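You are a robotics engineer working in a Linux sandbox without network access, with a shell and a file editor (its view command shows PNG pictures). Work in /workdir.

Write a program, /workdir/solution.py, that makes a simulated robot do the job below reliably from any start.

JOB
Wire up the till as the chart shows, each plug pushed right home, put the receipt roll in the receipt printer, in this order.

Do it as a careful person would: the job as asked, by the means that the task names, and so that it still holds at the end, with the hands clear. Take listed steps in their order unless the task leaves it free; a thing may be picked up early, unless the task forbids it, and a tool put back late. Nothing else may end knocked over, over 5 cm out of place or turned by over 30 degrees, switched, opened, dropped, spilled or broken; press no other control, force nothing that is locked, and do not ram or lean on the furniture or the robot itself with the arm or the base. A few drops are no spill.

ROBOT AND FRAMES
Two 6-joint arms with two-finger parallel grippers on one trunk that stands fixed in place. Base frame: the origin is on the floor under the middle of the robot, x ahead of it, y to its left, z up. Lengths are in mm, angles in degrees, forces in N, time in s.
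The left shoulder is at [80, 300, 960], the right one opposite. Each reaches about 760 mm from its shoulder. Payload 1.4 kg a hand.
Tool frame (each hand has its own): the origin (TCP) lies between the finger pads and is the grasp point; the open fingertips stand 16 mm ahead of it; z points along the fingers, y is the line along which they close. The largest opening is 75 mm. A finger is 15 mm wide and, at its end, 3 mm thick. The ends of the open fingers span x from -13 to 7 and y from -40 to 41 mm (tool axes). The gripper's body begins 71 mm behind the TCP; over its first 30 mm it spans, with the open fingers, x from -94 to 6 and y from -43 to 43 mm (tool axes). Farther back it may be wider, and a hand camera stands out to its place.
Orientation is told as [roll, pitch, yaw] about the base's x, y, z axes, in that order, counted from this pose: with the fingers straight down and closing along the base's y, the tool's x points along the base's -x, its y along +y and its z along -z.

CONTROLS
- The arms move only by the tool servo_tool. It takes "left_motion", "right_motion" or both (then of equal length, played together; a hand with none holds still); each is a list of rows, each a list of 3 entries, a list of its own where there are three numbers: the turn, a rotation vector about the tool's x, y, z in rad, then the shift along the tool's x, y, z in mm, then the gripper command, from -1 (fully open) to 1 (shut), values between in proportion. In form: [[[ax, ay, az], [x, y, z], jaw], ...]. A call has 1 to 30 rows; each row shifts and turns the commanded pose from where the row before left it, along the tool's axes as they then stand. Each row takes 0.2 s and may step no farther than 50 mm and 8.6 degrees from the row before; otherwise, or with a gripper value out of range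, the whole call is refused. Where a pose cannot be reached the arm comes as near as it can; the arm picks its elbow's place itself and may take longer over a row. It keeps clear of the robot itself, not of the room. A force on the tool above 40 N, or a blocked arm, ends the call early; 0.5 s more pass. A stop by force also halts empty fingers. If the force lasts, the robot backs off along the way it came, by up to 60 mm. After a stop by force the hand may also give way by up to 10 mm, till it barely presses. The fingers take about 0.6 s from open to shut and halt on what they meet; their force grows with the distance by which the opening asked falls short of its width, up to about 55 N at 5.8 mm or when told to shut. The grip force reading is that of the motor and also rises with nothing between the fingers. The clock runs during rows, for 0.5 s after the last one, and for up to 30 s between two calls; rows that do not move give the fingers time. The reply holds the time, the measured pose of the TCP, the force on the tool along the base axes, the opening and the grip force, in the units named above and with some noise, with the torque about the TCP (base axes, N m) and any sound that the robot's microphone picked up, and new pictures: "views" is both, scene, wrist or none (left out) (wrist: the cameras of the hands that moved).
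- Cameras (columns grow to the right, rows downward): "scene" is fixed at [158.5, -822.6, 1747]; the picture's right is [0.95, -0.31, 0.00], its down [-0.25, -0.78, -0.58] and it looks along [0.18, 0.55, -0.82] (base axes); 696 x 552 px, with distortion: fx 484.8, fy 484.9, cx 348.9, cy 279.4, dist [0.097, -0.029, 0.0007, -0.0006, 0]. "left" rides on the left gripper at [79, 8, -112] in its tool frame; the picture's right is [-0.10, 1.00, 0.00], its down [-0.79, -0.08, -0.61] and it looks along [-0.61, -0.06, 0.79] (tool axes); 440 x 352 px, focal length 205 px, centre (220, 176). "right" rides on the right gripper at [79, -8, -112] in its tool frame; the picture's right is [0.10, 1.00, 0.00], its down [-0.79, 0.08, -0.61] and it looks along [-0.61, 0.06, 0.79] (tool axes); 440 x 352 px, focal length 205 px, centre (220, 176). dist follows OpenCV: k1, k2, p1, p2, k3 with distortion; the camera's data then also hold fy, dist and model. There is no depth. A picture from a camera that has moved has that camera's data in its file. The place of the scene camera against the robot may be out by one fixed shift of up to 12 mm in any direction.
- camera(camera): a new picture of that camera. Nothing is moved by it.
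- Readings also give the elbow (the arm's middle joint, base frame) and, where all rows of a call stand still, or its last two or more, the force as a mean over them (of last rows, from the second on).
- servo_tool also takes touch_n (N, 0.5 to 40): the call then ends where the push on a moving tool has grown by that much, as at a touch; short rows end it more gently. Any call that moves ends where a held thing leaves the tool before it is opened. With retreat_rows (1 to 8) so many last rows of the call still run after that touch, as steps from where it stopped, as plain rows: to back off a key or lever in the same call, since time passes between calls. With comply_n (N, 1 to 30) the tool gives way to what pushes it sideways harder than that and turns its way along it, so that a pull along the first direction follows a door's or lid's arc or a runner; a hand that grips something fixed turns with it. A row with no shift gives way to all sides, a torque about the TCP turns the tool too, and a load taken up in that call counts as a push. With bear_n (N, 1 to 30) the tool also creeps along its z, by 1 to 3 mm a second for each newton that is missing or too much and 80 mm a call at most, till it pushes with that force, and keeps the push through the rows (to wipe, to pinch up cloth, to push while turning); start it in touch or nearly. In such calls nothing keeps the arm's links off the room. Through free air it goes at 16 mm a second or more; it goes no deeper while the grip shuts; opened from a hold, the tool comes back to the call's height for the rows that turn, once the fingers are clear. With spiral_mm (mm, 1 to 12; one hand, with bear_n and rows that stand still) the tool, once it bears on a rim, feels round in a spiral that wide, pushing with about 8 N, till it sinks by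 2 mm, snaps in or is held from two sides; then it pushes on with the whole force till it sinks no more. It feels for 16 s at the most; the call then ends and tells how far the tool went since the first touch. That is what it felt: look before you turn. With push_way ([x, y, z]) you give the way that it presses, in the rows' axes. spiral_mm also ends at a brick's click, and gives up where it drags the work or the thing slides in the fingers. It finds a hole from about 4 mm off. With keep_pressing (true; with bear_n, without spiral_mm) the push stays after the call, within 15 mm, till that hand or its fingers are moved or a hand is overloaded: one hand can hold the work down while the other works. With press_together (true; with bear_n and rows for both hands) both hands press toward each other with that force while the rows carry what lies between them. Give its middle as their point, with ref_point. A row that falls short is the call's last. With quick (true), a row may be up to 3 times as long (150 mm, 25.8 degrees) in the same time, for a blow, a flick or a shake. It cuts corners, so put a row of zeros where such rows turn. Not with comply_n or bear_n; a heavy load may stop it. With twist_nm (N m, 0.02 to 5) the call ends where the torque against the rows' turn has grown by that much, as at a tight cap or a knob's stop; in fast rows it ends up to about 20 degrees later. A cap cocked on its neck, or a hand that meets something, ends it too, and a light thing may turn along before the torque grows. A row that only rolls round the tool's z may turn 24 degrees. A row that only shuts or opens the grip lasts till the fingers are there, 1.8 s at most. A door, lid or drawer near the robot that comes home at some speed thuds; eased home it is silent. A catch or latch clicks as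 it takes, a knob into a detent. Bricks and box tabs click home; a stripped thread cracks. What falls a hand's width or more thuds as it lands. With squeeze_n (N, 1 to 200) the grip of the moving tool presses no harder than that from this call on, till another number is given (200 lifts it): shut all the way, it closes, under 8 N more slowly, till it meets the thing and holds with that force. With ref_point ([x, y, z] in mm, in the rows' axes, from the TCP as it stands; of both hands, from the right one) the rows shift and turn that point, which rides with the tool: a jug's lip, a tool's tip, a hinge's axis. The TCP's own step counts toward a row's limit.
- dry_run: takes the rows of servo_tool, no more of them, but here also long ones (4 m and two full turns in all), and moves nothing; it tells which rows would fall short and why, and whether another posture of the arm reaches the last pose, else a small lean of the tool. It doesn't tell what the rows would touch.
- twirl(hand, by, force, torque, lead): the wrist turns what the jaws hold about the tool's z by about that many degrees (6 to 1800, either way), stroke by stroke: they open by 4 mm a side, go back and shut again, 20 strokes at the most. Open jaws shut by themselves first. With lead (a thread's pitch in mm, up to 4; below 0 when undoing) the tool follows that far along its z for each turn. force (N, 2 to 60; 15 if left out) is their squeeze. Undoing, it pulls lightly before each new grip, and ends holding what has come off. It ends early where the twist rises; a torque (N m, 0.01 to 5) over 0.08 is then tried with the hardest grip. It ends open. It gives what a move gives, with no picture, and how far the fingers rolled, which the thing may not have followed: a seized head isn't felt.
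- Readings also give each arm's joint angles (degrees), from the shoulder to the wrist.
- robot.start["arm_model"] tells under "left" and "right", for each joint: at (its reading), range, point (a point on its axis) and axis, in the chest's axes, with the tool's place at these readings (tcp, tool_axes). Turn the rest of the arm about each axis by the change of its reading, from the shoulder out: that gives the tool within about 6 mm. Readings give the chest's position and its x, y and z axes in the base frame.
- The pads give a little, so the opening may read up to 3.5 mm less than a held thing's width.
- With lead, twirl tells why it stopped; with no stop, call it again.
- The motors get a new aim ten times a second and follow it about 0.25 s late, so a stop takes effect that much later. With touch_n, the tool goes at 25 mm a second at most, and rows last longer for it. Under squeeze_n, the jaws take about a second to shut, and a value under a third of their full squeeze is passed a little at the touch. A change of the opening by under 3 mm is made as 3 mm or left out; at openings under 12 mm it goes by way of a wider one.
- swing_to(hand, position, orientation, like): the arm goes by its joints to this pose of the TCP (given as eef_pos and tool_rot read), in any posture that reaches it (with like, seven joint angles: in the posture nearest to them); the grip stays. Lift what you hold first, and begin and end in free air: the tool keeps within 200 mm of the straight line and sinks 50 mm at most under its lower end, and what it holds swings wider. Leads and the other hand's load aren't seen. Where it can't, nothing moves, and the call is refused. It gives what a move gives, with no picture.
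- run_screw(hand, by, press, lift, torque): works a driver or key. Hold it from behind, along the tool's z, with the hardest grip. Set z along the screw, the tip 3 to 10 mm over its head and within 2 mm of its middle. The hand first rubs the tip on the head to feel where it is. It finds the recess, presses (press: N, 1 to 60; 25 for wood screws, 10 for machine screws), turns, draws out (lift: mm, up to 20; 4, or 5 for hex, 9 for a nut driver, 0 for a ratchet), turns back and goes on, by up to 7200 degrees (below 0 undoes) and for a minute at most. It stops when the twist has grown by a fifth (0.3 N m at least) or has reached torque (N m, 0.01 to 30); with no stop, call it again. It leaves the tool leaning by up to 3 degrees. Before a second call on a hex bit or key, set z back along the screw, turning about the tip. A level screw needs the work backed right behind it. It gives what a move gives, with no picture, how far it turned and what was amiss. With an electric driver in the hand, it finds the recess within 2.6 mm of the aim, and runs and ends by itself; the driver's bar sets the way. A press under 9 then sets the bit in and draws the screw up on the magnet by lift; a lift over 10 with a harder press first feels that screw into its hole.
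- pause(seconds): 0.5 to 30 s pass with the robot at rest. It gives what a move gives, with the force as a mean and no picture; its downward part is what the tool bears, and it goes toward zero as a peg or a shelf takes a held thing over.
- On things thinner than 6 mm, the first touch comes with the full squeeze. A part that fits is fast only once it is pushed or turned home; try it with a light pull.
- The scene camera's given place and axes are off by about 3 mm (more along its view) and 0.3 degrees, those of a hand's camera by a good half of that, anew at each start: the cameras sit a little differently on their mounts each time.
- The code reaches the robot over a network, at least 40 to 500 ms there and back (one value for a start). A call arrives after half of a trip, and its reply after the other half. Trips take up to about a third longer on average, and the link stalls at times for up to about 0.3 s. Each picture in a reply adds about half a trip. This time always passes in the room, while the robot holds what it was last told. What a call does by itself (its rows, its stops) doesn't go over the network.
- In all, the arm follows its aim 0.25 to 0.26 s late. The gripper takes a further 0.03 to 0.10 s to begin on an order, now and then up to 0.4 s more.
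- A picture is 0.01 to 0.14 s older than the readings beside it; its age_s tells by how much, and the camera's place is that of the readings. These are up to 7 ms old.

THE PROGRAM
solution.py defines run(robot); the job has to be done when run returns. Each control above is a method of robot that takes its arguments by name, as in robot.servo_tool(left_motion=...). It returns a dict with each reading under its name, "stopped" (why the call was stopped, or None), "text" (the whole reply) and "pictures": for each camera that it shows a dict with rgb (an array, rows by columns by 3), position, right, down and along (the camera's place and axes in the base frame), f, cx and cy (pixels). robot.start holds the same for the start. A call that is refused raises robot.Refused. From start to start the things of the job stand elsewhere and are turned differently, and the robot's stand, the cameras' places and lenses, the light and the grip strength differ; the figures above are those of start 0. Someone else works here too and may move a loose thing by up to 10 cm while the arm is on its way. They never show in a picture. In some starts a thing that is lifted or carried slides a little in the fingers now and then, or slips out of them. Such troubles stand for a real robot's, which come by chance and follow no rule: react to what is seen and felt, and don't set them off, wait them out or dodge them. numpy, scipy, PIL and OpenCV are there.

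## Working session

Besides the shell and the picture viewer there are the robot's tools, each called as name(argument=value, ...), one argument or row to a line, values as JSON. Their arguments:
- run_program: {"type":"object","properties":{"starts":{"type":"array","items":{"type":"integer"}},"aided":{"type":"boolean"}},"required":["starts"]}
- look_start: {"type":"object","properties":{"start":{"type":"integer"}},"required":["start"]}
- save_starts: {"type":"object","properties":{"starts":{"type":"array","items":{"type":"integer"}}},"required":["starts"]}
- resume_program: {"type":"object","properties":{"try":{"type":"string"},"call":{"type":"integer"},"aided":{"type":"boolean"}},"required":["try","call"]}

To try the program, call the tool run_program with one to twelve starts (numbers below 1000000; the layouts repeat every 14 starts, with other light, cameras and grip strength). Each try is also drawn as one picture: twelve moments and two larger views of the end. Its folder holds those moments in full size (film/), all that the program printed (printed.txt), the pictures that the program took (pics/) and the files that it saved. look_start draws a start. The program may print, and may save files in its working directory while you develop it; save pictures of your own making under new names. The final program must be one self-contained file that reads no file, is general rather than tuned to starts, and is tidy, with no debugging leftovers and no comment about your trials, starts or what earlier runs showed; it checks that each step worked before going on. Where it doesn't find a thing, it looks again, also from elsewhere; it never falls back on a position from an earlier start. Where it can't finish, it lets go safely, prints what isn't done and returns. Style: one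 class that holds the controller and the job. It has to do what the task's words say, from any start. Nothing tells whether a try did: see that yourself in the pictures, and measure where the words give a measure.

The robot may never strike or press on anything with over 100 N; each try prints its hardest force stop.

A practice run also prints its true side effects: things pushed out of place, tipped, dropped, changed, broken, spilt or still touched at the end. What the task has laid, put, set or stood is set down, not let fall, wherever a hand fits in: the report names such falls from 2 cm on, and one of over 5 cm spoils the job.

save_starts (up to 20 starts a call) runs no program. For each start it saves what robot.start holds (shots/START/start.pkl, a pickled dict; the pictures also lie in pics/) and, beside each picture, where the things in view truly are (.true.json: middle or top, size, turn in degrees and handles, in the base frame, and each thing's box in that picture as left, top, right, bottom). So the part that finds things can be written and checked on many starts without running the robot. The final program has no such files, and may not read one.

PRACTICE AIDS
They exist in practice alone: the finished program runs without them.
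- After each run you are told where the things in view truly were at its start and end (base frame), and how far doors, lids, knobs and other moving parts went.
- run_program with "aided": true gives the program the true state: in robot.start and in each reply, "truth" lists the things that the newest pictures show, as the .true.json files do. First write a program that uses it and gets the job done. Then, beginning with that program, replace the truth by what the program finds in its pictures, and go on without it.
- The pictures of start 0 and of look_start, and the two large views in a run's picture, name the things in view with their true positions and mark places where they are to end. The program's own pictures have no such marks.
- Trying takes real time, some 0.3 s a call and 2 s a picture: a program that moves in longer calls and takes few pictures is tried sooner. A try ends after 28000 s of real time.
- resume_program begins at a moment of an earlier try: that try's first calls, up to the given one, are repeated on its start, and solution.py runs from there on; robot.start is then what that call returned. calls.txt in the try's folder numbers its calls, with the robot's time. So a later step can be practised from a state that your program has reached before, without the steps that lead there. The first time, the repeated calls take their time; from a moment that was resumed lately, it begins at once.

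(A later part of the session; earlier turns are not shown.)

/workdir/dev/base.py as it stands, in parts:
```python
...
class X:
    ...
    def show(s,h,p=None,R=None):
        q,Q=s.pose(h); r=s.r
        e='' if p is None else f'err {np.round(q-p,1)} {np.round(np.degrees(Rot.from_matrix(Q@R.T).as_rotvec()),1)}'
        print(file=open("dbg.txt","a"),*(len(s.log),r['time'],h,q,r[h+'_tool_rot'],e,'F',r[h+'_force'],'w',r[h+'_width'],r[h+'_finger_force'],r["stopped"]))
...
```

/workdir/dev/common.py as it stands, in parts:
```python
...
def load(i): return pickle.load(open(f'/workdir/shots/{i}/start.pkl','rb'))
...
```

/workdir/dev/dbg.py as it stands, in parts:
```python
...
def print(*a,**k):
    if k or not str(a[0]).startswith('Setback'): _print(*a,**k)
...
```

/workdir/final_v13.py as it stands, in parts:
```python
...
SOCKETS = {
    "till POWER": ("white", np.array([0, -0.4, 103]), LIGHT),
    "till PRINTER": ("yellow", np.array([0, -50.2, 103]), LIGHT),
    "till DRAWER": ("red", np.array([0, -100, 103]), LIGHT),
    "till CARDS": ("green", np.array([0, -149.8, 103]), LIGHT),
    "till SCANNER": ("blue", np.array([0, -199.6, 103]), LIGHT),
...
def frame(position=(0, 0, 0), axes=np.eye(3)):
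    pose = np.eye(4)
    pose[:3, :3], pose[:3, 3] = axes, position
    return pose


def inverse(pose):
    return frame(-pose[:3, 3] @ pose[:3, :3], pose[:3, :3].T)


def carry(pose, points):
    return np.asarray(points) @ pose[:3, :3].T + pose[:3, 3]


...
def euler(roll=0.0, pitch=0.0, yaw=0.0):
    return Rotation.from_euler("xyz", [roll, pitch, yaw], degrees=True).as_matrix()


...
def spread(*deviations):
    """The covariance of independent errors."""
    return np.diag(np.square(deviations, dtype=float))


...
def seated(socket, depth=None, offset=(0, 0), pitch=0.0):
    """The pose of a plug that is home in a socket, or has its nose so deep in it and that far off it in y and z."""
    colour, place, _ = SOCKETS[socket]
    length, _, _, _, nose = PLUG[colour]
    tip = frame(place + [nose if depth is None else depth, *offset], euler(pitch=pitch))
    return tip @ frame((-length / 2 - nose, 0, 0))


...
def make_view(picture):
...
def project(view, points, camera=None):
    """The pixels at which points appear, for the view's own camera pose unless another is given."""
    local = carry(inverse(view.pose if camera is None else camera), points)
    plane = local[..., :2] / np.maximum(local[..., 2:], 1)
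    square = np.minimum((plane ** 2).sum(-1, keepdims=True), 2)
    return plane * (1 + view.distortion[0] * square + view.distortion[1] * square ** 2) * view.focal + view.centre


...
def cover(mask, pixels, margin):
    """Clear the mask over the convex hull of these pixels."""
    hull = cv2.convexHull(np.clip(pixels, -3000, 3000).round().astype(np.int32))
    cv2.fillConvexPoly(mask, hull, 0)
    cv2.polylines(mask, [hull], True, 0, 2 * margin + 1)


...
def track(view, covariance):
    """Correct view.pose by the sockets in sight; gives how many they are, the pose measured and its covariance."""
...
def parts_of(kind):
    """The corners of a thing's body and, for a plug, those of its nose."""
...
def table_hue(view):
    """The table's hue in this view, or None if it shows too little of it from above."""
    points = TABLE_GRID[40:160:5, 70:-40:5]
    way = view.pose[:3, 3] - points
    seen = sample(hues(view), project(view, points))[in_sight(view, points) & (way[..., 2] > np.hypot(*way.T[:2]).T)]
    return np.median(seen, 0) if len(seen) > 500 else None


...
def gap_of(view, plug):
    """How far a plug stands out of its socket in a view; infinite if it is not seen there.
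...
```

run_program(
  starts=[379,393,513,367,368,369,370,371,372,374,375,376],
)

```text
start 379: the program ran to its end; ended at 980 s after 382 calls; force stops 0; side effects: none; picture: runs/074_start379/film.png
truly, at the start (base frame, mm): white lead middle [345.0, 136.0, 743.0]; white plug middle [312.0, -35.0, 746.0], turned 169.0 degrees; white plug middle [377.0, 306.0, 746.0], turned -11.0 degrees; yellow lead middle [419.0, 135.0, 744.0]; yellow plug middle [408.0, -43.0, 747.0], turned 173.0 degrees; yellow plug middle [450.0, 305.0, 747.0], turned -7.0 degrees; red lead middle [416.0, -395.0, 743.0]; red plug middle [417.0, -226.0, 747.0], turned -11.0 degrees; red plug middle [426.0, -567.0, 747.0], turned 177.0 degrees; green lead middle [305.0, -370.0, 743.0]; green plug middle [303.0, -197.0, 745.0], turned 1.0 degrees; green plug middle [307.0, -544.0, 745.0], turned -179.0 degrees; blue lead middle [450.0, -496.0, 745.0]; blue plug middle [438.0, -330.0, 746.0], turned -8.0 degrees; blue plug middle [454.0, -661.0, 745.0], turned 167.0 degrees; receipt roll middle [450.0, 225.0, 769.0], turned 0.0 degrees
truly, at the end (base frame, mm): white lead middle [413.0, 18.0, 797.0]; white plug middle [479.0, -100.0, 843.0], turned -90.0 degrees; white plug middle [479.0, 135.0, 770.0], turned -90.0 degrees; yellow lead middle [398.0, -52.0, 798.0]; yellow plug middle [481.0, -150.0, 843.0], turned -90.0 degrees; yellow plug middle [481.0, 30.0, 780.0], turned -90.0 degrees; red lead middle [387.0, -221.0, 792.0]; red plug middle [481.0, -200.0, 843.0], turned -90.0 degrees; red plug middle [480.0, -260.0, 780.0], turned -90.0 degrees; green lead middle [400.0, -312.0, 785.0]; green plug middle [478.0, -250.0, 843.0], turned -90.0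 degrees; green plug middle [479.0, -405.0, 780.0], turned -90.0 degrees; blue lead middle [414.0, -397.0, 788.0]; blue plug middle [478.0, -300.0, 843.0], turned -90.0 degrees; blue plug middle [479.0, -515.0, 780.0], turned -90.0 degrees; receipt roll middle [548.0, 30.0, 804.0], turned 0.0 degrees
Setback: a yellow plug lies tipped.
Setback: a yellow plug lies tipped.
The till is wired up and the roll is in the printer.

start 393: the program ran to its end; ended at 992 s after 387 calls; force stops 0; side effects: none; picture: runs/074_start393/film.png
truly, at the start (base frame, mm): white lead middle [345.0, 136.0, 743.0]; white plug middle [312.0, -35.0, 746.0], turned 169.0 degrees; white plug middle [377.0, 306.0, 746.0], turned -11.0 degrees; yellow lead middle [419.0, 135.0, 744.0]; yellow plug middle [408.0, -43.0, 747.0], turned 173.0 degrees; yellow plug middle [450.0, 305.0, 747.0], turned -7.0 degrees; red lead middle [416.0, -395.0, 743.0]; red plug middle [417.0, -226.0, 747.0], turned -11.0 degrees; red plug middle [426.0, -567.0, 747.0], turned 177.0 degrees; green lead middle [305.0, -370.0, 743.0]; green plug middle [303.0, -197.0, 745.0], turned 1.0 degrees; green plug middle [307.0, -544.0, 745.0], turned -179.0 degrees; blue lead middle [450.0, -496.0, 745.0]; blue plug middle [438.0, -330.0, 746.0], turned -8.0 degrees; blue plug middle [454.0, -661.0, 745.0], turned 167.0 degrees; receipt roll middle [450.0, 225.0, 769.0], turned 0.0 degrees
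truly, at the end (base frame, mm): white lead middle [412.0, 18.0, 797.0]; white plug middle [479.0, -100.0, 843.0], turned -90.0 degrees; yellow lead middle [398.0, -52.0, 794.0]; yellow plug middle [481.0, 30.0, 780.0], turned -90.0 degrees; yellow plug middle [480.0, -150.0, 843.0], turned -90.0 degrees; red lead middle [386.0, -222.0, 792.0]; red plug middle [481.0, -200.0, 843.0], turned -90.0 degrees; red plug middle [479.0, -260.0, 780.0], turned -90.0 degrees; green lead middle [399.0, -314.0, 786.0]; green plug middle [479.0, -250.0, 843.0], turned -90.0 degrees; green plug middle [478.0, -405.0, 780.0], turned -90.0 degrees; blue lead middle [413.0, -398.0, 788.0]; blue plug middle [479.0, -300.0, 843.0], turned -90.0 degrees; blue plug middle [479.0, -515.0, 780.0], turned -90.0 degrees; receipt roll middle [546.0, 29.0, 804.0], turned -1.0 degrees; receipt printer top [550.0, 30.0, 780.0], turned -90.0 degrees
Setback: the plug in the cash drawer socket cannot be gripped.
Setback: the plug in the cash drawer socket cannot be gripped.
The till is wired up and the roll is in the printer.

start 513: the program ran to its end; ended at 1053 s after 380 calls; force stops 1, the hardest at 40 N; side effects: none; picture: runs/074_start513/film.png
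truly, at the start (base frame, mm): white lead middle [303.0, 418.0, 744.0]; white plug middle [393.0, 269.0, 746.0], turned -146.0 degrees; white plug middle [222.0, 572.0, 746.0], turned 30.0 degrees; yellow lead middle [284.0, 453.0, 743.0]; yellow plug middle [433.0, 362.0, 747.0], turned -122.0 degrees; yellow plug middle [136.0, 546.0, 747.0], turned 55.0 degrees; red lead middle [571.0, 170.0, 743.0]; red plug middle [447.0, 295.0, 747.0], turned 45.0 degrees; red plug middle [694.0, 46.0, 747.0], turned -135.0 degrees; green lead middle [472.0, 138.0, 743.0]; green plug middle [339.0, 250.0, 745.0], turned 50.0 degrees; green plug middle [605.0, 27.0, 745.0], turned -130.0 degrees; blue lead middle [573.0, 72.0, 743.0]; blue plug middle [471.0, 214.0, 745.0], turned 34.0 degrees; blue plug middle [664.0, -74.0, 745.0], turned -146.0 degrees; receipt roll middle [159.0, 619.0, 769.0], turned 45.0 degrees
truly, at the end (base frame, mm): white lead middle [283.0, 446.0, 789.0]; white plug middle [243.0, 575.0, 770.0], turned -44.0 degrees; white plug middle [409.0, 409.0, 843.0], turned -45.0 degrees; yellow lead middle [317.0, 385.0, 799.0]; yellow plug middle [446.0, 375.0, 843.0], turned -45.0 degrees; yellow plug middle [318.0, 503.0, 780.0], turned -45.0 degrees; red lead middle [436.0, 254.0, 788.0]; red plug middle [481.0, 340.0, 843.0], turned -45.0 degrees; red plug middle [523.0, 297.0, 780.0], turned -45.0 degrees; green lead middle [501.0, 194.0, 805.0]; green plug middle [625.0, 194.0, 780.0], turned -45.0 degrees; green plug middle [515.0, 303.0, 843.0], turned -45.0 degrees; blue lead middle [570.0, 150.0, 791.0]; blue plug middle [702.0, 116.0, 780.0], turned -47.0 degrees; blue plug middle [550.0, 268.0, 843.0], turned -45.0 degrees; receipt roll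 middle [369.0, 552.0, 804.0], turned 45.0 degrees
The till is wired up and the roll is in the printer.

start 367: the program ran to its end; ended at 1035 s after 390 calls; force stops 3, the hardest at 45 N; side effects: none; picture: runs/074_start367/film.png
truly, at the start (base frame, mm): white lead middle [395.0, 59.0, 743.0]; white plug middle [404.0, -112.0, 746.0], turned 177.0 degrees; white plug middle [395.0, 229.0, 747.0], turned -9.0 degrees; yellow lead middle [382.0, 196.0, 743.0]; yellow plug middle [390.0, 20.0, 748.0], turned -179.0 degrees; yellow plug middle [357.0, 371.0, 747.0], turned 10.0 degrees; red lead middle [443.0, -370.0, 743.0]; red plug middle [447.0, -195.0, 747.0], turned -1.0 degrees; red plug middle [439.0, -546.0, 747.0], turned 179.0 degrees; green lead middle [310.0, -366.0, 743.0]; green plug middle [325.0, -194.0, 745.0], turned -5.0 degrees; green plug middle [294.0, -539.0, 745.0], turned 175.0 degrees; blue lead middle [350.0, -282.0, 743.0]; blue plug middle [320.0, -110.0, 745.0], turned 5.0 degrees; blue plug middle [350.0, -455.0, 745.0], turned -175.0 degrees; receipt roll middle [450.0, 325.0, 769.0], turned 0.0 degrees
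truly, at the end (base frame, mm): white lead middle [414.0, 114.0, 802.0]; white plug middle [479.0, 0.0, 843.0], turned 90.0 degrees; white plug middle [479.0, 235.0, 770.0], turned 90.0 degrees; yellow lead middle [397.0, 45.0, 796.0]; yellow plug middle [480.0, -50.0, 843.0], turned -90.0 degrees; yellow plug middle [480.0, 130.0, 780.0], turned -90.0 degrees; red lead middle [387.0, -130.0, 789.0]; red plug middle [481.0, -100.0, 843.0], turned -90.0 degrees; red plug middle [480.0, -160.0, 780.0], turned -90.0 degrees; green lead middle [398.0, -215.0, 788.0]; green plug middle [478.0, -150.0, 843.0], turned -90.0 degrees; green plug middle [478.0, -305.0, 780.0], turned -90.0 degrees; blue lead middle [406.0, -303.0, 793.0]; blue plug middle [478.0, -200.0, 843.0], turned -90.0 degrees; blue plug middle [479.0, -415.0, 780.0], turned -90.0 degrees; receipt roll middle [553.0, 132.0, 804.0], turned 0.0 degrees
Setback: a white plug has moved.
Setback: a red plug has moved.
Setback: a red plug has moved.
Setback: the fingers missed a red plug.
Setback: the arm was stopped (stopped in row 5 (right hand): the force on the tool passed its limit at 45 N (the readings are from after the stop); the commanded pose is now the measured one).
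The till is wired up and the roll is in the printer.

start 368: the program ran to its end; ended at 930 s after 347 calls; force stops 0; side effects: none; picture: runs/074_start368/film.png
truly, at the start (base frame, mm): white lead middle [378.0, 143.0, 743.0]; white plug middle [376.0, -31.0, 746.0], turned 179.0 degrees; white plug middle [380.0, 317.0, 746.0], turned -1.0 degrees; yellow lead middle [530.0, 190.0, 743.0]; yellow plug middle [511.0, 13.0, 747.0], turned 178.0 degrees; yellow plug middle [523.0, 363.0, 747.0], turned -2.0 degrees; red lead middle [495.0, -411.0, 743.0]; red plug middle [512.0, -237.0, 747.0], turned -6.0 degrees; red plug middle [478.0, -586.0, 747.0], turned 174.0 degrees; green lead middle [358.0, -284.0, 743.0]; green plug middle [352.0, -110.0, 745.0], turned 2.0 degrees; green plug middle [364.0, -457.0, 745.0], turned -178.0 degrees; blue lead middle [435.0, -314.0, 743.0]; blue plug middle [440.0, -140.0, 745.0], turned -2.0 degrees; blue plug middle [430.0, -487.0, 745.0], turned 178.0 degrees; receipt roll middle [500.0, 275.0, 769.0], turned 0.0 degrees
truly, at the end (base frame, mm): white lead middle [462.0, 68.0, 798.0]; white plug middle [529.0, -50.0, 843.0], turned -90.0 degrees; white plug middle [529.0, 185.0, 770.0], turned -89.0 degrees; yellow lead middle [445.0, -22.0, 796.0]; yellow plug middle [530.0, -100.0, 843.0], turned -90.0 degrees; yellow plug middle [531.0, 80.0, 780.0], turned -90.0 degrees; red lead middle [436.0, -183.0, 792.0]; red plug middle [531.0, -150.0, 843.0], turned -90.0 degrees; red plug middle [531.0, -210.0, 780.0], turned -90.0 degrees; green lead middle [447.0, -266.0, 787.0]; green plug middle [528.0, -200.0, 843.0], turned -90.0 degrees; green plug middle [528.0, -355.0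, 780.0], turned -91.0 degrees; blue lead middle [464.0, -348.0, 788.0]; blue plug middle [529.0, -250.0, 843.0], turned -90.0 degrees; blue plug middle [529.0, -465.0, 780.0], turned -90.0 degrees; receipt roll middle [599.0, 79.0, 804.0], turned 0.0 degrees
The till is wired up and the roll is in the printer.

start 369: the program ran to its end; ended at 1040 s after 392 calls; force stops 1, the hardest at 40 N; side effects: none; picture: runs/074_start369/film.png
truly, at the start (base frame, mm): white lead middle [315.0, 7.0, 743.0]; white plug middle [318.0, -167.0, 746.0], turned -179.0 degrees; white plug middle [311.0, 181.0, 746.0], turned 1.0 degrees; yellow lead middle [408.0, 86.0, 743.0]; yellow plug middle [438.0, -87.0, 747.0], turned -170.0 degrees; yellow plug middle [379.0, 259.0, 747.0], turned 10.0 degrees; red lead middle [429.0, -407.0, 744.0]; red plug middle [400.0, -234.0, 747.0], turned 9.0 degrees; red plug middle [454.0, -580.0, 747.0], turned -174.0 degrees; green lead middle [309.0, -409.0, 743.0]; green plug middle [296.0, -236.0, 745.0], turned 4.0 degrees; green plug middle [322.0, -582.0, 745.0], turned -176.0 degrees; blue lead middle [433.0, -424.0, 743.0]; blue plug middle [464.0, -253.0, 745.0], turned -10.0 degrees; blue plug middle [401.0, -594.0, 745.0], turned 169.0 degrees; receipt roll middle [450.0, 225.0, 769.0], turned 0.0 degrees
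truly, at the end (base frame, mm): white lead middle [412.0, 17.0, 797.0]; white plug middle [477.0, -100.0, 843.0], turned -89.0 degrees; white plug middle [479.0, 135.0, 770.0], turned -89.0 degrees; yellow lead middle [397.0, -54.0, 795.0]; yellow plug middle [480.0, 30.0, 780.0], turned -90.0 degrees; yellow plug middle [481.0, -150.0, 843.0], turned -90.0 degrees; red lead middle [387.0, -221.0, 791.0]; red plug middle [481.0, -200.0, 843.0], turned -90.0 degrees; red plug middle [480.0, -260.0, 780.0], turned -90.0 degrees; green lead middle [398.0, -316.0, 786.0]; green plug middle [478.0, -250.0, 843.0], turned -90.0 degrees; green plug middle [478.0, -405.0, 780.0], turned -90.0 degrees; blue lead middle [414.0, -398.0, 788.0]; blue plug middle [479.0, -300.0, 843.0], turned -90.0 degrees; blue plug middle [479.0, -515.0, 780.0], turned -90.0 degrees; receipt roll middle [553.0, 33.0, 804.0], turned 0.0 degrees
The till is wired up and the roll is in the printer.

start 370: the program ran to its end; ended at 990 s after 365 calls; force stops 0; side effects: none; picture: runs/074_start370/film.png
truly, at the start (base frame, mm): white lead middle [414.0, 64.0, 743.0]; white plug middle [434.0, -109.0, 746.0], turned -173.0 degrees; white plug middle [394.0, 236.0, 746.0], turned 7.0 degrees; yellow lead middle [457.0, -13.0, 743.0]; yellow plug middle [456.0, -188.0, 747.0], turned 180.0 degrees; yellow plug middle [459.0, 163.0, 747.0], turned -1.0 degrees; red lead middle [425.0, -375.0, 743.0]; red plug middle [406.0, -202.0, 747.0], turned 5.0 degrees; red plug middle [444.0, -548.0, 747.0], turned -175.0 degrees; green lead middle [350.0, -300.0, 743.0]; green plug middle [353.0, -127.0, 745.0], turned -1.0 degrees; green plug middle [347.0, -474.0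, 745.0], turned 179.0 degrees; blue lead middle [416.0, -447.0, 744.0]; blue plug middle [447.0, -276.0, 746.0], turned -12.0 degrees; blue plug middle [403.0, -620.0, 745.0], turned 180.0 degrees; receipt roll middle [450.0, 275.0, 769.0], turned 0.0 degrees
truly, at the end (base frame, mm): white lead middle [413.0, 68.0, 796.0]; white plug middle [479.0, -50.0, 843.0], turned -90.0 degrees; white plug middle [479.0, 185.0, 770.0], turned -90.0 degrees; yellow lead middle [398.0, -6.0, 791.0]; yellow plug middle [481.0, -100.0, 843.0], turned -90.0 degrees; yellow plug middle [480.0, 80.0, 780.0], turned -90.0 degrees; red lead middle [388.0, -173.0, 792.0]; red plug middle [481.0, -210.0, 780.0], turned -90.0 degrees; red plug middle [481.0, -150.0, 843.0], turned -90.0 degrees; green lead middle [398.0, -265.0, 786.0]; green plug middle [479.0, -200.0, 843.0], turned -90.0 degrees; green plug middle [479.0, -355.0, 780.0], turned -90.0 degrees; blue lead middle [410.0, -356.0, 794.0]; blue plug middle [479.0, -250.0, 843.0], turned -90.0 degrees; blue plug middle [479.0, -465.0, 780.0], turned -90.0 degrees; receipt roll middle [552.0, 78.0, 804.0], turned 0.0 degrees
The till is wired up and the roll is in the printer.

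start 371: the program ran to its end; ended at 1022 s after 378 calls; force stops 0; side effects: none; picture: runs/074_start371/film.png
truly, at the start (base frame, mm): white lead middle [333.0, 107.0, 743.0]; white plug middle [322.0, -65.0, 746.0], turned -180.0 degrees; white plug middle [382.0, 268.0, 746.0], turned -26.0 degrees; yellow lead middle [372.0, 9.0, 743.0]; yellow plug middle [368.0, -165.0, 747.0], turned -180.0 degrees; yellow plug middle [397.0, 180.0, 747.0], turned -15.0 degrees; red lead middle [444.0, -424.0, 743.0]; red plug middle [428.0, -249.0, 747.0], turned 6.0 degrees; red plug middle [462.0, -598.0, 747.0], turned -174.0 degrees; green lead middle [303.0, -464.0, 743.0]; green plug middle [288.0, -291.0, 745.0], turned 5.0 degrees; green plug middle [318.0, -637.0, 745.0], turned -175.0 degrees; blue lead middle [330.0, -391.0, 743.0]; blue plug middle [301.0, -220.0, 745.0], turned 10.0 degrees; blue plug middle [358.0, -562.0, 745.0], turned -170.0 degrees; receipt roll middle [450.0, 225.0, 769.0], turned 0.0 degrees
truly, at the end (base frame, mm): white lead middle [412.0, 19.0, 797.0]; white plug middle [479.0, -99.0, 843.0], turned -91.0 degrees; white plug middle [479.0, 135.0, 770.0], turned -90.0 degrees; yellow lead middle [398.0, -56.0, 792.0]; yellow plug middle [480.0, -150.0, 843.0], turned -90.0 degrees; yellow plug middle [481.0, 30.0, 780.0], turned -90.0 degrees; red lead middle [387.0, -224.0, 792.0]; red plug middle [481.0, -200.0, 843.0], turned -90.0 degrees; red plug middle [480.0, -260.0, 780.0], turned -90.0 degrees; green lead middle [400.0, -313.0, 785.0]; green plug middle [478.0, -250.0, 843.0], turned -90.0 degrees; green plug middle [479.0, -405.0, 780.0], turned -90.0 degrees; blue lead middle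 [414.0, -398.0, 788.0]; blue plug middle [479.0, -300.0, 843.0], turned -90.0 degrees; blue plug middle [479.0, -515.0, 780.0], turned -90.0 degrees; receipt roll middle [551.0, 32.0, 804.0], turned -1.0 degrees
The till is wired up and the roll is in the printer.

start 372: the program ran to its end; ended at 981 s after 337 calls; force stops 0; side effects: none; picture: runs/074_start372/film.png
truly, at the start (base frame, mm): white lead middle [306.0, 188.0, 743.0]; white plug middle [312.0, 15.0, 746.0], turned -178.0 degrees; white plug middle [301.0, 362.0, 746.0], turned 2.0 degrees; yellow lead middle [376.0, 136.0, 743.0]; yellow plug middle [365.0, -39.0, 747.0], turned 176.0 degrees; yellow plug middle [388.0, 311.0, 747.0], turned -4.0 degrees; red lead middle [458.0, -291.0, 743.0]; red plug middle [450.0, -116.0, 747.0], turned 3.0 degrees; red plug middle [467.0, -466.0, 747.0], turned -177.0 degrees; green lead middle [309.0, -271.0, 743.0]; green plug middle [299.0, -97.0, 745.0], turned 3.0 degrees; green plug middle [319.0, -444.0, 745.0], turned -177.0 degrees; blue lead middle [372.0, -287.0, 743.0]; blue plug middle [360.0, -114.0, 745.0], turned 4.0 degrees; blue plug middle [383.0, -460.0, 745.0], turned -176.0 degrees; receipt roll middle [450.0, 325.0, 769.0], turned 0.0 degrees
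truly, at the end (base frame, mm): white lead middle [413.0, 118.0, 796.0]; white plug middle [479.0, 0.0, 843.0], turned -90.0 degrees; white plug middle [479.0, 235.0, 770.0], turned -90.0 degrees; yellow lead middle [397.0, 45.0, 793.0]; yellow plug middle [481.0, -50.0, 843.0], turned -90.0 degrees; yellow plug middle [481.0, 130.0, 780.0], turned -90.0 degrees; red lead middle [388.0, -116.0, 794.0]; red plug middle [481.0, -100.0, 843.0], turned -90.0 degrees; red plug middle [481.0, -160.0, 780.0], turned -90.0 degrees; green lead middle [398.0, -215.0, 788.0]; green plug middle [478.0, -150.0, 844.0], turned -90.0 degrees; green plug middle [478.0, -305.0, 780.0], turned -90.0 degrees; blue lead middle [413.0, -299.0, 788.0]; blue plug middle [478.0, -200.0, 843.0], turned -90.0 degrees; blue plug middle [479.0, -415.0, 780.0], turned -90.0 degrees; receipt roll middle [552.0, 129.0, 804.0], turned -1.0 degrees
The till is wired up and the roll is in the printer.

start 374: the program ran to its end; ended at 924 s after 348 calls; force stops 0; side effects: none; picture: runs/074_start374/film.png
truly, at the start (base frame, mm): white lead middle [354.0, 120.0, 743.0]; white plug middle [343.0, -53.0, 746.0], turned 177.0 degrees; white plug middle [364.0, 293.0, 746.0], turned -3.0 degrees; yellow lead middle [448.0, 162.0, 743.0]; yellow plug middle [486.0, -9.0, 747.0], turned -168.0 degrees; yellow plug middle [411.0, 333.0, 747.0], turned 12.0 degrees; red lead middle [515.0, -411.0, 743.0]; red plug middle [487.0, -238.0, 747.0], turned 9.0 degrees; red plug middle [544.0, -584.0, 747.0], turned -171.0 degrees; green lead middle [355.0, -384.0, 743.0]; green plug middle [369.0, -211.0, 745.0], turned -5.0 degrees; green plug middle [340.0, -557.0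, 745.0], turned 175.0 degrees; blue lead middle [448.0, -309.0, 743.0]; blue plug middle [486.0, -140.0, 745.0], turned -12.0 degrees; blue plug middle [411.0, -478.0, 745.0], turned 168.0 degrees; receipt roll middle [500.0, 275.0, 769.0], turned 0.0 degrees
truly, at the end (base frame, mm): white lead middle [462.0, 68.0, 797.0]; white plug middle [529.0, -50.0, 843.0], turned -90.0 degrees; white plug middle [529.0, 185.0, 770.0], turned -90.0 degrees; yellow lead middle [449.0, -6.0, 790.0]; yellow plug middle [531.0, -100.0, 843.0], turned -90.0 degrees; yellow plug middle [531.0, 80.0, 780.0], turned -90.0 degrees; red lead middle [437.0, -178.0, 793.0]; red plug middle [531.0, -210.0, 780.0], turned -90.0 degrees; red plug middle [531.0, -150.0, 843.0], turned -90.0 degrees; green lead middle [448.0, -266.0, 787.0]; green plug middle [529.0, -200.0, 843.0], turned -90.0 degrees; green plug middle [528.0, -355.0, 780.0], turned -90.0 degrees; blue lead middle [464.0, -348.0, 789.0]; blue plug middle [529.0, -250.0, 843.0], turned -90.0 degrees; blue plug middle [529.0, -465.0, 780.0], turned -90.0 degrees; receipt roll middle [600.0, 80.0, 804.0], turned 0.0 degrees
The till is wired up and the roll is in the printer.

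start 375: the program ran to its end; ended at 964 s after 347 calls; force stops 0; side effects: none; picture: runs/074_start375/film.png
truly, at the start (base frame, mm): white lead middle [312.0, 176.0, 743.0]; white plug middle [298.0, 2.0, 746.0], turned 175.0 degrees; white plug middle [326.0, 349.0, 746.0], turned -5.0 degrees; yellow lead middle [388.0, 175.0, 743.0]; yellow plug middle [407.0, 0.0, 747.0], turned -174.0 degrees; yellow plug middle [369.0, 349.0, 747.0], turned 6.0 degrees; red lead middle [438.0, -216.0, 743.0]; red plug middle [454.0, -41.0, 747.0], turned -5.0 degrees; red plug middle [422.0, -391.0, 747.0], turned 175.0 degrees; green lead middle [300.0, -246.0, 743.0]; green plug middle [307.0, -73.0, 745.0], turned -2.0 degrees; green plug middle [293.0, -420.0, 745.0], turned 178.0 degrees; blue lead middle [485.0, -363.0, 743.0]; blue plug middle [451.0, -194.0, 745.0], turned 11.0 degrees; blue plug middle [516.0, -535.0, 745.0], turned -169.0 degrees; receipt roll middle [450.0, 375.0, 769.0], turned 0.0 degrees
truly, at the end (base frame, mm): white lead middle [413.0, 168.0, 797.0]; white plug middle [479.0, 50.0, 843.0], turned -91.0 degrees; white plug middle [479.0, 285.0, 770.0], turned -90.0 degrees; yellow lead middle [397.0, 96.0, 795.0]; yellow plug middle [481.0, 0.0, 843.0], turned -90.0 degrees; yellow plug middle [481.0, 180.0, 780.0], turned -90.0 degrees; red lead middle [388.0, -73.0, 790.0]; red plug middle [481.0, -50.0, 843.0], turned -90.0 degrees; red plug middle [481.0, -110.0, 780.0], turned -90.0 degrees; green lead middle [397.0, -168.0, 788.0]; green plug middle [479.0, -100.0, 843.0], turned -90.0 degrees; green plug middle [479.0, -255.0, 780.0], turned -90.0 degrees; blue lead middle [408.0, -255.0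, 802.0]; blue plug middle [479.0, -150.0, 843.0], turned -90.0 degrees; blue plug middle [479.0, -365.0, 780.0], turned -90.0 degrees; receipt roll middle [552.0, 180.0, 804.0], turned 0.0 degrees
The till is wired up and the roll is in the printer.

start 376: the program ran to its end; ended at 889 s after 330 calls; force stops 0; side effects: none; picture: runs/074_start376/film.png
truly, at the start (base frame, mm): white lead middle [329.0, 200.0, 743.0]; white plug middle [340.0, 26.0, 746.0], turned -176.0 degrees; white plug middle [318.0, 373.0, 746.0], turned 4.0 degrees; yellow lead middle [440.0, 90.0, 743.0]; yellow plug middle [465.0, -84.0, 747.0], turned -172.0 degrees; yellow plug middle [416.0, 264.0, 747.0], turned 8.0 degrees; red lead middle [378.0, -210.0, 744.0]; red plug middle [402.0, -35.0, 747.0], turned -6.0 degrees; red plug middle [356.0, -385.0, 747.0], turned 176.0 degrees; green lead middle [432.0, -371.0, 744.0]; green plug middle [467.0, -200.0, 745.0], turned -2.0 degrees; green plug middle [375.0, -535.0, 745.0], turned 164.0 degrees; blue lead middle [406.0, -269.0, 743.0]; blue plug middle [365.0, -108.0, 745.0], turned 2.0 degrees; blue plug middle [448.0, -428.0, 745.0], turned -178.0 degrees; receipt roll middle [450.0, 375.0, 769.0], turned 0.0 degrees
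truly, at the end (base frame, mm): white lead middle [413.0, 168.0, 795.0]; white plug middle [479.0, 50.0, 843.0], turned -90.0 degrees; white plug middle [479.0, 285.0, 770.0], turned -90.0 degrees; yellow lead middle [397.0, 96.0, 795.0]; yellow plug middle [480.0, 0.0, 843.0], turned -90.0 degrees; yellow plug middle [481.0, 180.0, 780.0], turned -90.0 degrees; red lead middle [388.0, -69.0, 792.0]; red plug middle [481.0, -50.0, 843.0], turned -90.0 degrees; red plug middle [481.0, -110.0, 780.0], turned -90.0 degrees; green lead middle [398.0, -166.0, 788.0]; green plug middle [478.0, -100.0, 843.0], turned -90.0 degrees; green plug middle [479.0, -255.0, 780.0], turned -90.0 degrees; blue lead middle [413.0, -248.0, 789.0]; blue plug middle [478.0, -150.0, 843.0], turned -90.0 degrees; blue plug middle [479.0, -365.0, 780.0], turned -90.0 degrees; receipt roll middle [552.0, 179.0, 804.0], turned -1.0 degrees
The till is wired up and the roll is in the printer.
```

```bash
cd /workdir; grep -n -E "SNUG|HOLDING|PUSHES =|ASKEW" solution.py | head -20; grep -n -i -E "stop|snap|pop" runs/074_start369/calls.txt | cut -c1-260 | head -30; echo; head -5 runs/074_start369/calls.txt | cut -c1-300
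```

```text
786:PUSHES = np.array([(8, 0, 0), (15, 0, 0), (21, 0, 0), (25, 0, -2),
792:SNUG, HOLDING, ASKEW = 0.8, 1.7, 3.5
1801:                if outs[-1] < SNUG or len(outs) == 3:
1823:            plug.home = plug.gap < HOLDING or not (pops or ASKEW < plug.gap < np.inf)
1975:            proud = [plug for plug in self.plugs if plug.home and SNUG < plug.gap < np.inf and plug.nudges < 2]

1 6.3 s servo_tool
2 7.0 s servo_tool
3 10.1 s servo_tool
4 10.9 s servo_tool
5 14.5 s servo_tool
```

```bash
cd /workdir && grep -n "def gap_of" -A 28 solution.py; grep -n "def press" -A 32 solution.py; grep -n "def let_go" -A 48 solution.py; grep -n -B3 -A3 "^SNUG\|^PUSHES" solution.py
```

```text
760:def gap_of(view, plug):
761-    """How far a plug stands out of its socket in a view; infinite if it is not seen there.
762-
763-    A plug can stand askew only as far as it is out, and its heading is easier to see than its depth."""
764-    home, doubt = seated(plug.socket), spread(2.5, 1.2, 0.5, 1, 1.5, 4)
765-    fit = best_fit(fit_outline(view, shifted(home, [-out, 0, 0]), plug.kind, doubt, (4, 2.5, 1.5))
766-                   for out in (0, 4, 8))
767-    by_heading = 0.37 * abs(heading(fit.pose)) if fit.share > 0.7 else 0
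768-    return max(home[0, 3] - fit.pose[0, 3], by_heading) if fit.share > 0.4 else np.inf
769-
770-
771-# ---------------------------------------------------------------- the robot and its job
772-
773-JOINTS = [0, 1, 3, 4, 5, 6]  # the readings that belong to real joints
774-SLACK = np.array([0.3, 1.05, 0.9, 0.85, 0.7, 0.68])  # degrees a joint trails its aim, through friction
775-STIFFNESS = np.array([80.0, 80.0, 80.0, 10.0, 10.0, 10.0])  # N m per rad
776-SPARE = np.array([[6, 6, 22, 6, 6, 6], [6, 6, 10, 6, 6, 6]])  # degrees that a plan keeps from the joints' limits
777-SIDE_PLAY = 1.5  # mm by which the hand swings on unread when an arm that reaches sideways pushes ahead
778-DISCORD = 100  # the squared miss, in standard deviations, from which a measured camera pose is taken to be false
779-STILL = 4  # rows that let an arm come to rest
780-AJAR = 3  # the opening of the fingers while a hand only looks
781-AHEAD, DOWN = np.array([1.0, 0, 0]), np.array([0, 0, -1.0])
782-
783-# This order of the leads keeps each low socket free of hanging ones until it has its plug.
784-ORDER = ["yellow", "white", "red", "green", "blue"]
785-# The pushes that drive a plug home, in N: ever harder, and to one side or another to free it where it binds.
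786-PUSHES = np.array([(8, 0, 0), (15, 0, 0), (21, 0, 0), (25, 0, -2),
787-                   (28, 0, -4), (29, 0, 3), (30, 3, -1), (31, -3, -1)], float)
788-PUSHING_ELBOW, PICKING_ELBOW = 45, 44  # degrees that the elbow has to stay bent for a push, and for a grip
1104:    def press(self, arm, goal, force):
1105-        """Push toward a pose with a pulse of this force, keeping the soft wrist straight."""
1106-        size = np.linalg.norm(force)
1107-        joints, advance = self.stance(arm, goal, force / size)
1108-        ramp = np.r_[min(2.5, size / 4):size:4.5] / size
1109-        lean = self.give(arm, joints, force, tip_of(arm.held.kind, self.in_hand(arm)))
1110-        self.drive(arm, joints + np.copysign(SLACK, advance) + np.outer(np.r_[ramp, 1, 1, 1, ramp[::-1]], lean))
1111-
1112-    def set_jaws(self, arm, opening, **options):
1113-        """Open or shut the fingers; a stop by force halts them, and then they are told again."""
1114-        arm.opening = opening
1115-        for _ in range(3):
1116-            if self.drive(arm, [], still=6, **options):
1117-                return
1118-
1119-    # ------------------------------------------------------------ finding a way
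1120-
1121-    def obstacles(self, arm, with_roll=True):
1122-        """Boxes round what this arm's hand has to keep clear of."""
1123-        boxes = [box[:2] for box in DEVICES.values()] + BACKGROUND
1124-        boxes += [SOCKETS[plug.socket][1] + np.array([(-42, -9, -7), (0, 9, 7)]) for plug in self.plugs if plug.socket]
1125-        other = self.other(arm)
1126-        bodies = [(carry(self.hand(other, other.rest), hand_balls(20)[:, :3]), 40)]
1127-        if with_roll and self.roll and self.roll is not arm.held:
1128-            bodies.append((carry(self.roll.pose, parts_of("roll")[0]), 1))
1129-        return np.array(boxes + [(points.min(0) - margin, points.max(0) + margin) for points, margin in bodies])
1130-
1131-    def clearances(self, arm, poses, opening, load=np.zeros((0, 3)), boxes=None):
1132-        """The distance of the hand and its load from the obstacles, at each of these poses."""
1133-        balls = np.vstack([hand_balls(opening), np.c_[load, np.zeros(len(load))]])
1134-        boxes = self.obstacles(arm) if boxes is None else boxes
1135-        return np.array([ball_distance(pose, balls, boxes) for pose in poses])
1136-
1581:    def let_go(self, arm, room=14):
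1582-        """Open the fingers a little and draw the hand away, backward and, as far as the arm reaches, up."""
1583-        thing, hand = arm.held, self.hand(arm)
1584-        if thing and thing.kind != "roll" and not thing.socket:
1585-            thing.pose = hand @ self.in_hand(arm)
1586-        arm.held = None
1587-        self.set_jaws(arm, min(FULL_OPENING, max(arm.opening, arm.width + room)))
1588-        back = shifted(hand, [0, 0, 8] - 25 * hand[:3, 2])
1589-        for way in [back, shifted(back, [0, 0, 30])], [back], [shifted(hand, [-30, 0, 12])]:
1590-            if self.joints_for(arm, way[-1], arm.joints, 2) is not None:
1591-                return self.follow(arm, way, 12)
1592-
1593-    def shift(self, plugs, socket):
1594-        """Move one of these plugs to where it can be taken better; False if there is no way to."""
1595-        for plug in plugs:
1596-            plan = self.plan_shift(plug, socket)
1597-            if plan and not self.review(plug):
1598-                arm, grip, place, roll = plan
1599-                self.pick(arm, plug, grip, squarely=False)
1600-                self.lay_down(arm, [place] + self.free_places(plug, place)[:60], roll)
1601-            if plan:
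1602-                return True
1603-        return False
1604-
1605-    def rake(self, plug):
1606-        """Drag a plug that lies close under a device's face out to the open table; False if that cannot be done."""
1607-        tips = np.array([min(plug.pose[0, 3] + 14, -8), plug.pose[1, 3], 1])
1608-        sides = self.dice.permutation([1, -1])
1609-        for (_, arm), lean, tilt, side in product(self.arms_for(tips), (30, 38), (20, 35, 0), sides):
1610-            axes = hand_axes(-90 * side, tilt, lean * side)
1611-            hand = frame(tips - axes @ FINGER[1], axes)
1612-            way = [shifted(hand, step) for step in ((-30, 0, 60), (0, 0, 20), (0, 0, 0), (-55, 0, 0), (-55, 0, 45))]
1613-            if self.clearances(arm, way, 0).min() > 2 and self.reaches(arm, way):
1614-                self.turn_to(arm)
1615-                arm.opening, plug.fresh = 0, False
1616-                self.travel(arm, way[0], 130)
1617-                self.look(arm)
1618-                self.follow(arm, way[1:2], 12)
1619-                self.settle(arm, way[1], DOWN, 2, 3)
1620-                self.follow(arm, way[2:], 6)
1621-                return True
1622-        return False
1623-
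1624-    def laying_way(self, arm, socket, place):
1625-        """The hand's poses that lift the held lead clear and lay it from this place toward a socket, or None.
1626-
1627-        A plug that could come to rest on its narrow side is toppled over its broad one, then dragged into line."""
1628-        def holding(x, y, z, yaw, pitch):
1629-            return frame((x, y, z), euler(0, pitch, yaw)) @ frame((72, 0, 0)) @ inverse(self.in_hand(arm))
783-# This order of the leads keeps each low socket free of hanging ones until it has its plug.
784-ORDER = ["yellow", "white", "red", "green", "blue"]
785-# The pushes that drive a plug home, in N: ever harder, and to one side or another to free it where it binds.
786:PUSHES = np.array([(8, 0, 0), (15, 0, 0), (21, 0, 0), (25, 0, -2),
787-                   (28, 0, -4), (29, 0, 3), (30, 3, -1), (31, -3, -1)], float)
788-PUSHING_ELBOW, PICKING_ELBOW = 45, 44  # degrees that the elbow has to stay bent for a push, and for a grip
789-HANGING = 340.0  # the height of the top of a lead whose other end just clears the table
790-INSPECTIONS = (0, 25), (25, 25), (-25, 25), (45, 25), (-45, 40), (-30, 50), (-60, 40)  # yaw and tilt to look at a plug
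791-# How far a plug may seem to stand out of its socket: if it is right home, if it still holds, and if it is only askew.
792:SNUG, HOLDING, ASKEW = 0.8, 1.7, 3.5
793-PATIENCE = 15  # setbacks at one step before it is given up
794-
795-# How the hand is turned against a thing, how much wider the fingers stand than it, and where on it they land.
```

```bash
cd /workdir && ls runs/074_start369/pics/*t.png | tail -32 | xargs -n1 basename | tr '\n' ' '; echo; tail -5 runs/074_start369/calls.txt; cat runs/074_start369/pics/$(ls runs/074_start369/pics | grep right.json | tail -1) | head -c 900; echo; grep -n "^def \|^class " solution.py | sed -n 30,70p; grep -n "def look" -A 40 solution.py | head -90
```

```text
327_right.png 332_right.png 334_right.png 336_right.png 346_right.png 348_right.png 351_right.png 361_right.png 363_right.png 366_right.png 376_right.png 378_right.png 382_right.png 389_right.png 392_right.png 395_right.png 404_left.png 406_left.png 409_right.png 411_right.png 413_right.png 416_right.png 418_right.png 420_right.png 422_right.png 424_right.png 426_right.png 429_left.png 433_left.png 438_left.png 440_left.png 447_left.png 
388 1029.8 s servo_tool
389 1032.2 s servo_tool
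390 1034.5 s servo_tool
391 1035.3 s servo_tool
392 1040.2 s servo_tool
{"position": [325.3, -605.5, 935.9], "right": [-0.5629, 0.8201, -0.1027], "down": [0.3257, 0.3343, 0.8844], "along": [0.7597, 0.4643, -0.4553], "f": 205.0, "cx": 220.0, "cy": 176.0, "age_s": 0.029}
261:def clamped(hand, pose):
270:def breadth(kind, held):
276:def tip_of(kind, pose):
282:def seated(socket, depth=None, offset=(0, 0), pitch=0.0):
290:def loop_of(colour):
300:def make_view(picture):
309:def project(view, points, camera=None):
317:def sample(image, pixels):
322:def blurred(image, sigma):
326:def cover(mask, pixels, margin):
333:def hidden(points, eye, boxes):
345:def rough_places(views):
389:def draw_mark(name, y, z, blur):
406:def footprint(view, camera, place):
414:def spot_mark(view, name, reach):
447:def pose_from_spots(view, spots, prior, trust):
470:def compare_mark(view, image, name, blur):
511:def track(view, covariance):
550:def parts_of(kind):
559:def grid_cells(points):
564:def in_sight(view, points):
571:def hues(view):
576:def table_hue(view):
584:def paint_in(view, colour):
597:def plug_blobs(paint, colour):
620:def shape_of(thing):
630:def outline_of(view, pose, thing):
657:def signal_of(view, thing, tints):
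666:def fit_outline(view, guess, thing, covariance, reaches, tints=TINT):
705:def best_fit(fits):
709:def fit_lying(view, guess, colour, turns, shifts=((0, 0),), flat_within=22):
729:def spot_roll(view):
741:def read_table(view, covered):
760:def gap_of(view, plug):
806:class Setback(Exception):
810:def loose_plug(colour, pose, share, fresh):
815:def is_plain(grip):
819:def is_blocked(arm):
824:def fellow(socket):
829:def twists(socket):
834:def tool_reading(reply, name):
942:    def look(self, arm):
943-        """Take a picture with a hand's camera; the sockets in it improve the calibration."""
944-        self.drive(arm, [], still=1, views="wrist")
945-        view = make_view(self.reply["pictures"][arm.name])
946-        _, view.pose, by_errors, by_joints = self.model(arm, arm.joints, self.drift(arm, arm.joints))
947-        view.table = arm.table
948-        if arm.held and not arm.held.known:
949-            self.sight_held(view, arm.held)
950-        self.mask_gripper(view, arm)
951-        unmarked = view.free.copy()
952-        for thing in filter(None, self.plugs + [self.roll]):
953-            pose = view.pose @ thing.in_camera if thing is arm.held else thing.pose
954-            if carry(inverse(view.pose), pose[:3, 3])[2] > 60:
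955-                for part in parts_of(thing.kind):
956-                    cover(view.free, project(view, carry(pose, part)), 1 if thing is arm.held else 2)
957-        covariance = ((by_errors * ERROR_SPREAD ** 2) @ by_errors.T + (DRIFT ** 2 + PLAY ** 2) * by_joints @ by_joints.T
958-                      + spread(0.3, 0.3, 0.3, 0.1, 0.1, 0.1))
959-        if self.fixes:
960-            shared = ((by_errors * ERROR_SPREAD ** 2) @ self.fit.by_errors.T
961-                      + by_joints @ self.fit.by_joints.T * np.repeat(self.likeness(arm, arm.joints, arm.travel), 6))
962-            covariance -= shared @ self.fit.trust @ shared.T
963-        view.marks, pose, noise = track(view, covariance)
964-        if view.marks:
965-            self.fixes.append(SimpleNamespace(arm=arm, joints=arm.joints, travel=arm.travel,
966-                                              pose=pose, noise=noise, marks=view.marks))
967-            self.calibrate()
968-            view.pose = self.model(arm, arm.joints, self.drift(arm, arm.joints))[1]
969-        view.free = unmarked
970-        hue = table_hue(view)
971-        view.table = arm.table = arm.table if hue is None else hue
972-        return view
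973-
974-    @staticmethod
975-    def sight_held(view, thing):
976-        """Measure how a thing sits in the fingers, as the median of its last three sightings."""
977-        view.free[GRIPPER_ROW:] = 0
978-        loose = spread(4, 2, 4, 0.5, 0.5, 0.5) if thing.kind == "roll" else spread(1, 3, 3, 0.5, 5, 0.5)
979-        gripped = view.pose @ thing.gripped
980-        fit = best_fit(fit_outline(view, gripped @ frame(shift), thing.kind, loose, (6, 3, 2, 1.5), TINT_AT_SOCKETS)
981-                       for shift in ((0, 0, 0), (0, -3, 0), (0, 3, 0), (0, 0, -4), (0, 0, 4)))
982-        if fit.share > 0.4:
--
1258:    def look_at(self, point, yaw=0.0):
1259-        """Look down on a point of the table and note what lies there."""
1260-        for (tilt, ahead), (_, arm) in product(((0, 15), (20, 70), (40, 170)), self.arms_for(point)):
1261-            for way in (yaw, self.bearing(arm, point)):
1262-                place = np.r_[point[:2], 165] - euler(yaw=way)[:, 0] * ahead
1263-                pose = frame(np.minimum(place, [-110, 400, 165]), hand_axes(way, tilt))
1264-                if (pose[0, 3] > place[0] - 35 and self.clearances(arm, [pose], AJAR)[0] > 20
1265-                        and self.reaches(arm, [pose])):
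1266-                    self.turn_to(arm)
1267-                    arm.opening = AJAR
1268-                    self.travel(arm, pose)
1269-                    if is_blocked(arm):
1270-                        raise Setback("something is caught in the fingers")
1271-                    return self.note_table(self.look(arm))
1272-
1273-    def note_table(self, view):
1274-        """Bring the list of loose plugs, the roll's place and the map of litter up to date."""
1275-        roll = spot_roll(view)
1276-        if roll and (self.roll is None or roll.share > 0.6):
1277-            self.roll = SimpleNamespace(kind="roll", pose=roll.pose)
1278-        plugged = [plug for plug in self.plugs if plug.socket]
1279-        covered = [carry(plug.pose, parts_of(plug.kind)[0] * [1.5, 1, 1]) for plug in plugged]
1280-        if self.roll:
1281-            covered.append(carry(self.roll.pose, parts_of("roll")[0] * 1.15))
1282-        shown, paints, found = read_table(view, covered)
1283-        loose = [loose_plug(colour, fit.pose, fit.share, fresh=True) for colour, fit in found]
1284-        loose = [plug for plug in loose if not self.is_cord(plug)]
1285-        for plug in self.plugs:
1286-            around = carry(plug.pose, lattice([-20, 0, 20], [-12, 12], [0])[:, :, 0])
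1287-            if not (plug.socket or sample(shown.astype(np.float32), grid_cells(around)).min() > 0.5):
1288-                plug.share *= 0.9
1289-                loose.append(plug)
1290-        self.plugs = plugged
1291-        for plug in sorted(loose, key=lambda plug: -plug.share):
1292-            alike = [other for other in self.plugs if other.kind == plug.kind]
1293-            if len(alike) < 2 and all(other.socket or distance(other.pose, plug.pose) > 25 for other in alike):
1294-                self.plugs.append(plug)
1295-        for colour, paint in paints.items():
1296-            others = np.max([other for other in paints.values() if other is not paint], 0)
1297-            bare = shown & ((cv2.dilate(others, np.ones((5, 5))) < 0.5) | (paint > 0.5))  # no other lead hides it
1298-            self.litter[colour][bare] = paint[bare] > 0.5
```

```bash
cd /workdir && cat > dev/gapcheck.py <<'EOF'
import sys,glob,json,os,cv2,numpy as np
sys.path.insert(0,'/workdir')
import final_v13 as S
from types import SimpleNamespace
run,x,y,yaw,sock=sys.argv[1],*map(float,sys.argv[2:5]),sys.argv[5]
lo=int(sys.argv[6])
till=S.frame((x,y,740),S.euler(yaw=yaw))
crops=[]
for f in sorted(glob.glob(f'/workdir/runs/{run}/pics/*t.png')):
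    n=int(os.path.basename(f).split('_')[0])
    if n<lo: continue
    p=json.load(open(f[:-4]+'.json')); p['rgb']=cv2.imread(f)[...,::-1]
    v=S.make_view(p); v.pose=S.inverse(till)@v.pose; v.free[S.GRIPPER_ROW:]=0; v.table=None
    un=v.free.copy()
    m,pose,noise=S.track(v,S.spread(15,15,15,3,3,3))
    if not m or m<2: continue
    v.pose=pose
    for s in S.SOCKETS:
        for part in S.parts_of(S.SOCKETS[s][0]): S.cover(v.free,S.project(v,S.carry(S.seated(s),part)),2)
    m,pose,noise=S.track(v,S.spread(2,2,2,.5,.5,.5))
    if not m: continue
    v.pose=pose; v.free=un
    px=S.project(v,S.seated(sock)[:3,3])
    if not (30<px[0]<410 and 30<px[1]<175): continue
    v.table=S.table_hue(v)
    if v.table is None: continue
    g=S.gap_of(v,SimpleNamespace(kind=S.SOCKETS[sock][0],socket=sock))
    print(os.path.basename(f),m,np.round(v.pose[:3,3]),round(float(g),2))
    c=cv2.resize(cv2.imread(f)[int(px[1])-30:int(px[1])+30,int(px[0])-30:int(px[0])+30],None,fx=4,fy=4,interpolation=cv2.INTER_CUBIC)
    cv2.putText(c,f'{n} {g:.1f}',(4,16),0,0.55,(0,255,255),1); crops.append(c)
crops=crops[-20:]
while len(crops)%5: crops.append(crops[0]*0)
cv2.imwrite('/workdir/pics/show.png',np.vstack([np.hstack(crops[i:i+5]) for i in range(0,len(crops),5)]))
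EOF
timeout 200 python dev/gapcheck.py 074_start369 495 -100 0 "till POWER" 120 2>&1 | tail -40
```

```text
Traceback (most recent call last):
  File "/workdir/dev/gapcheck.py", line 33, in <module>
    cv2.imwrite('/workdir/pics/show.png',np.vstack([np.hstack(crops[i:i+5]) for i in range(0,len(crops),5)]))
                                         ~~~~~~~~~^^^^^^^^^^^^^^^^^^^^^^^^^^^^^^^^^^^^^^^^^^^^^^^^^^^^^^^^^^
ValueError: need at least one array to concatenate
```

View /workdir/pics/show.png

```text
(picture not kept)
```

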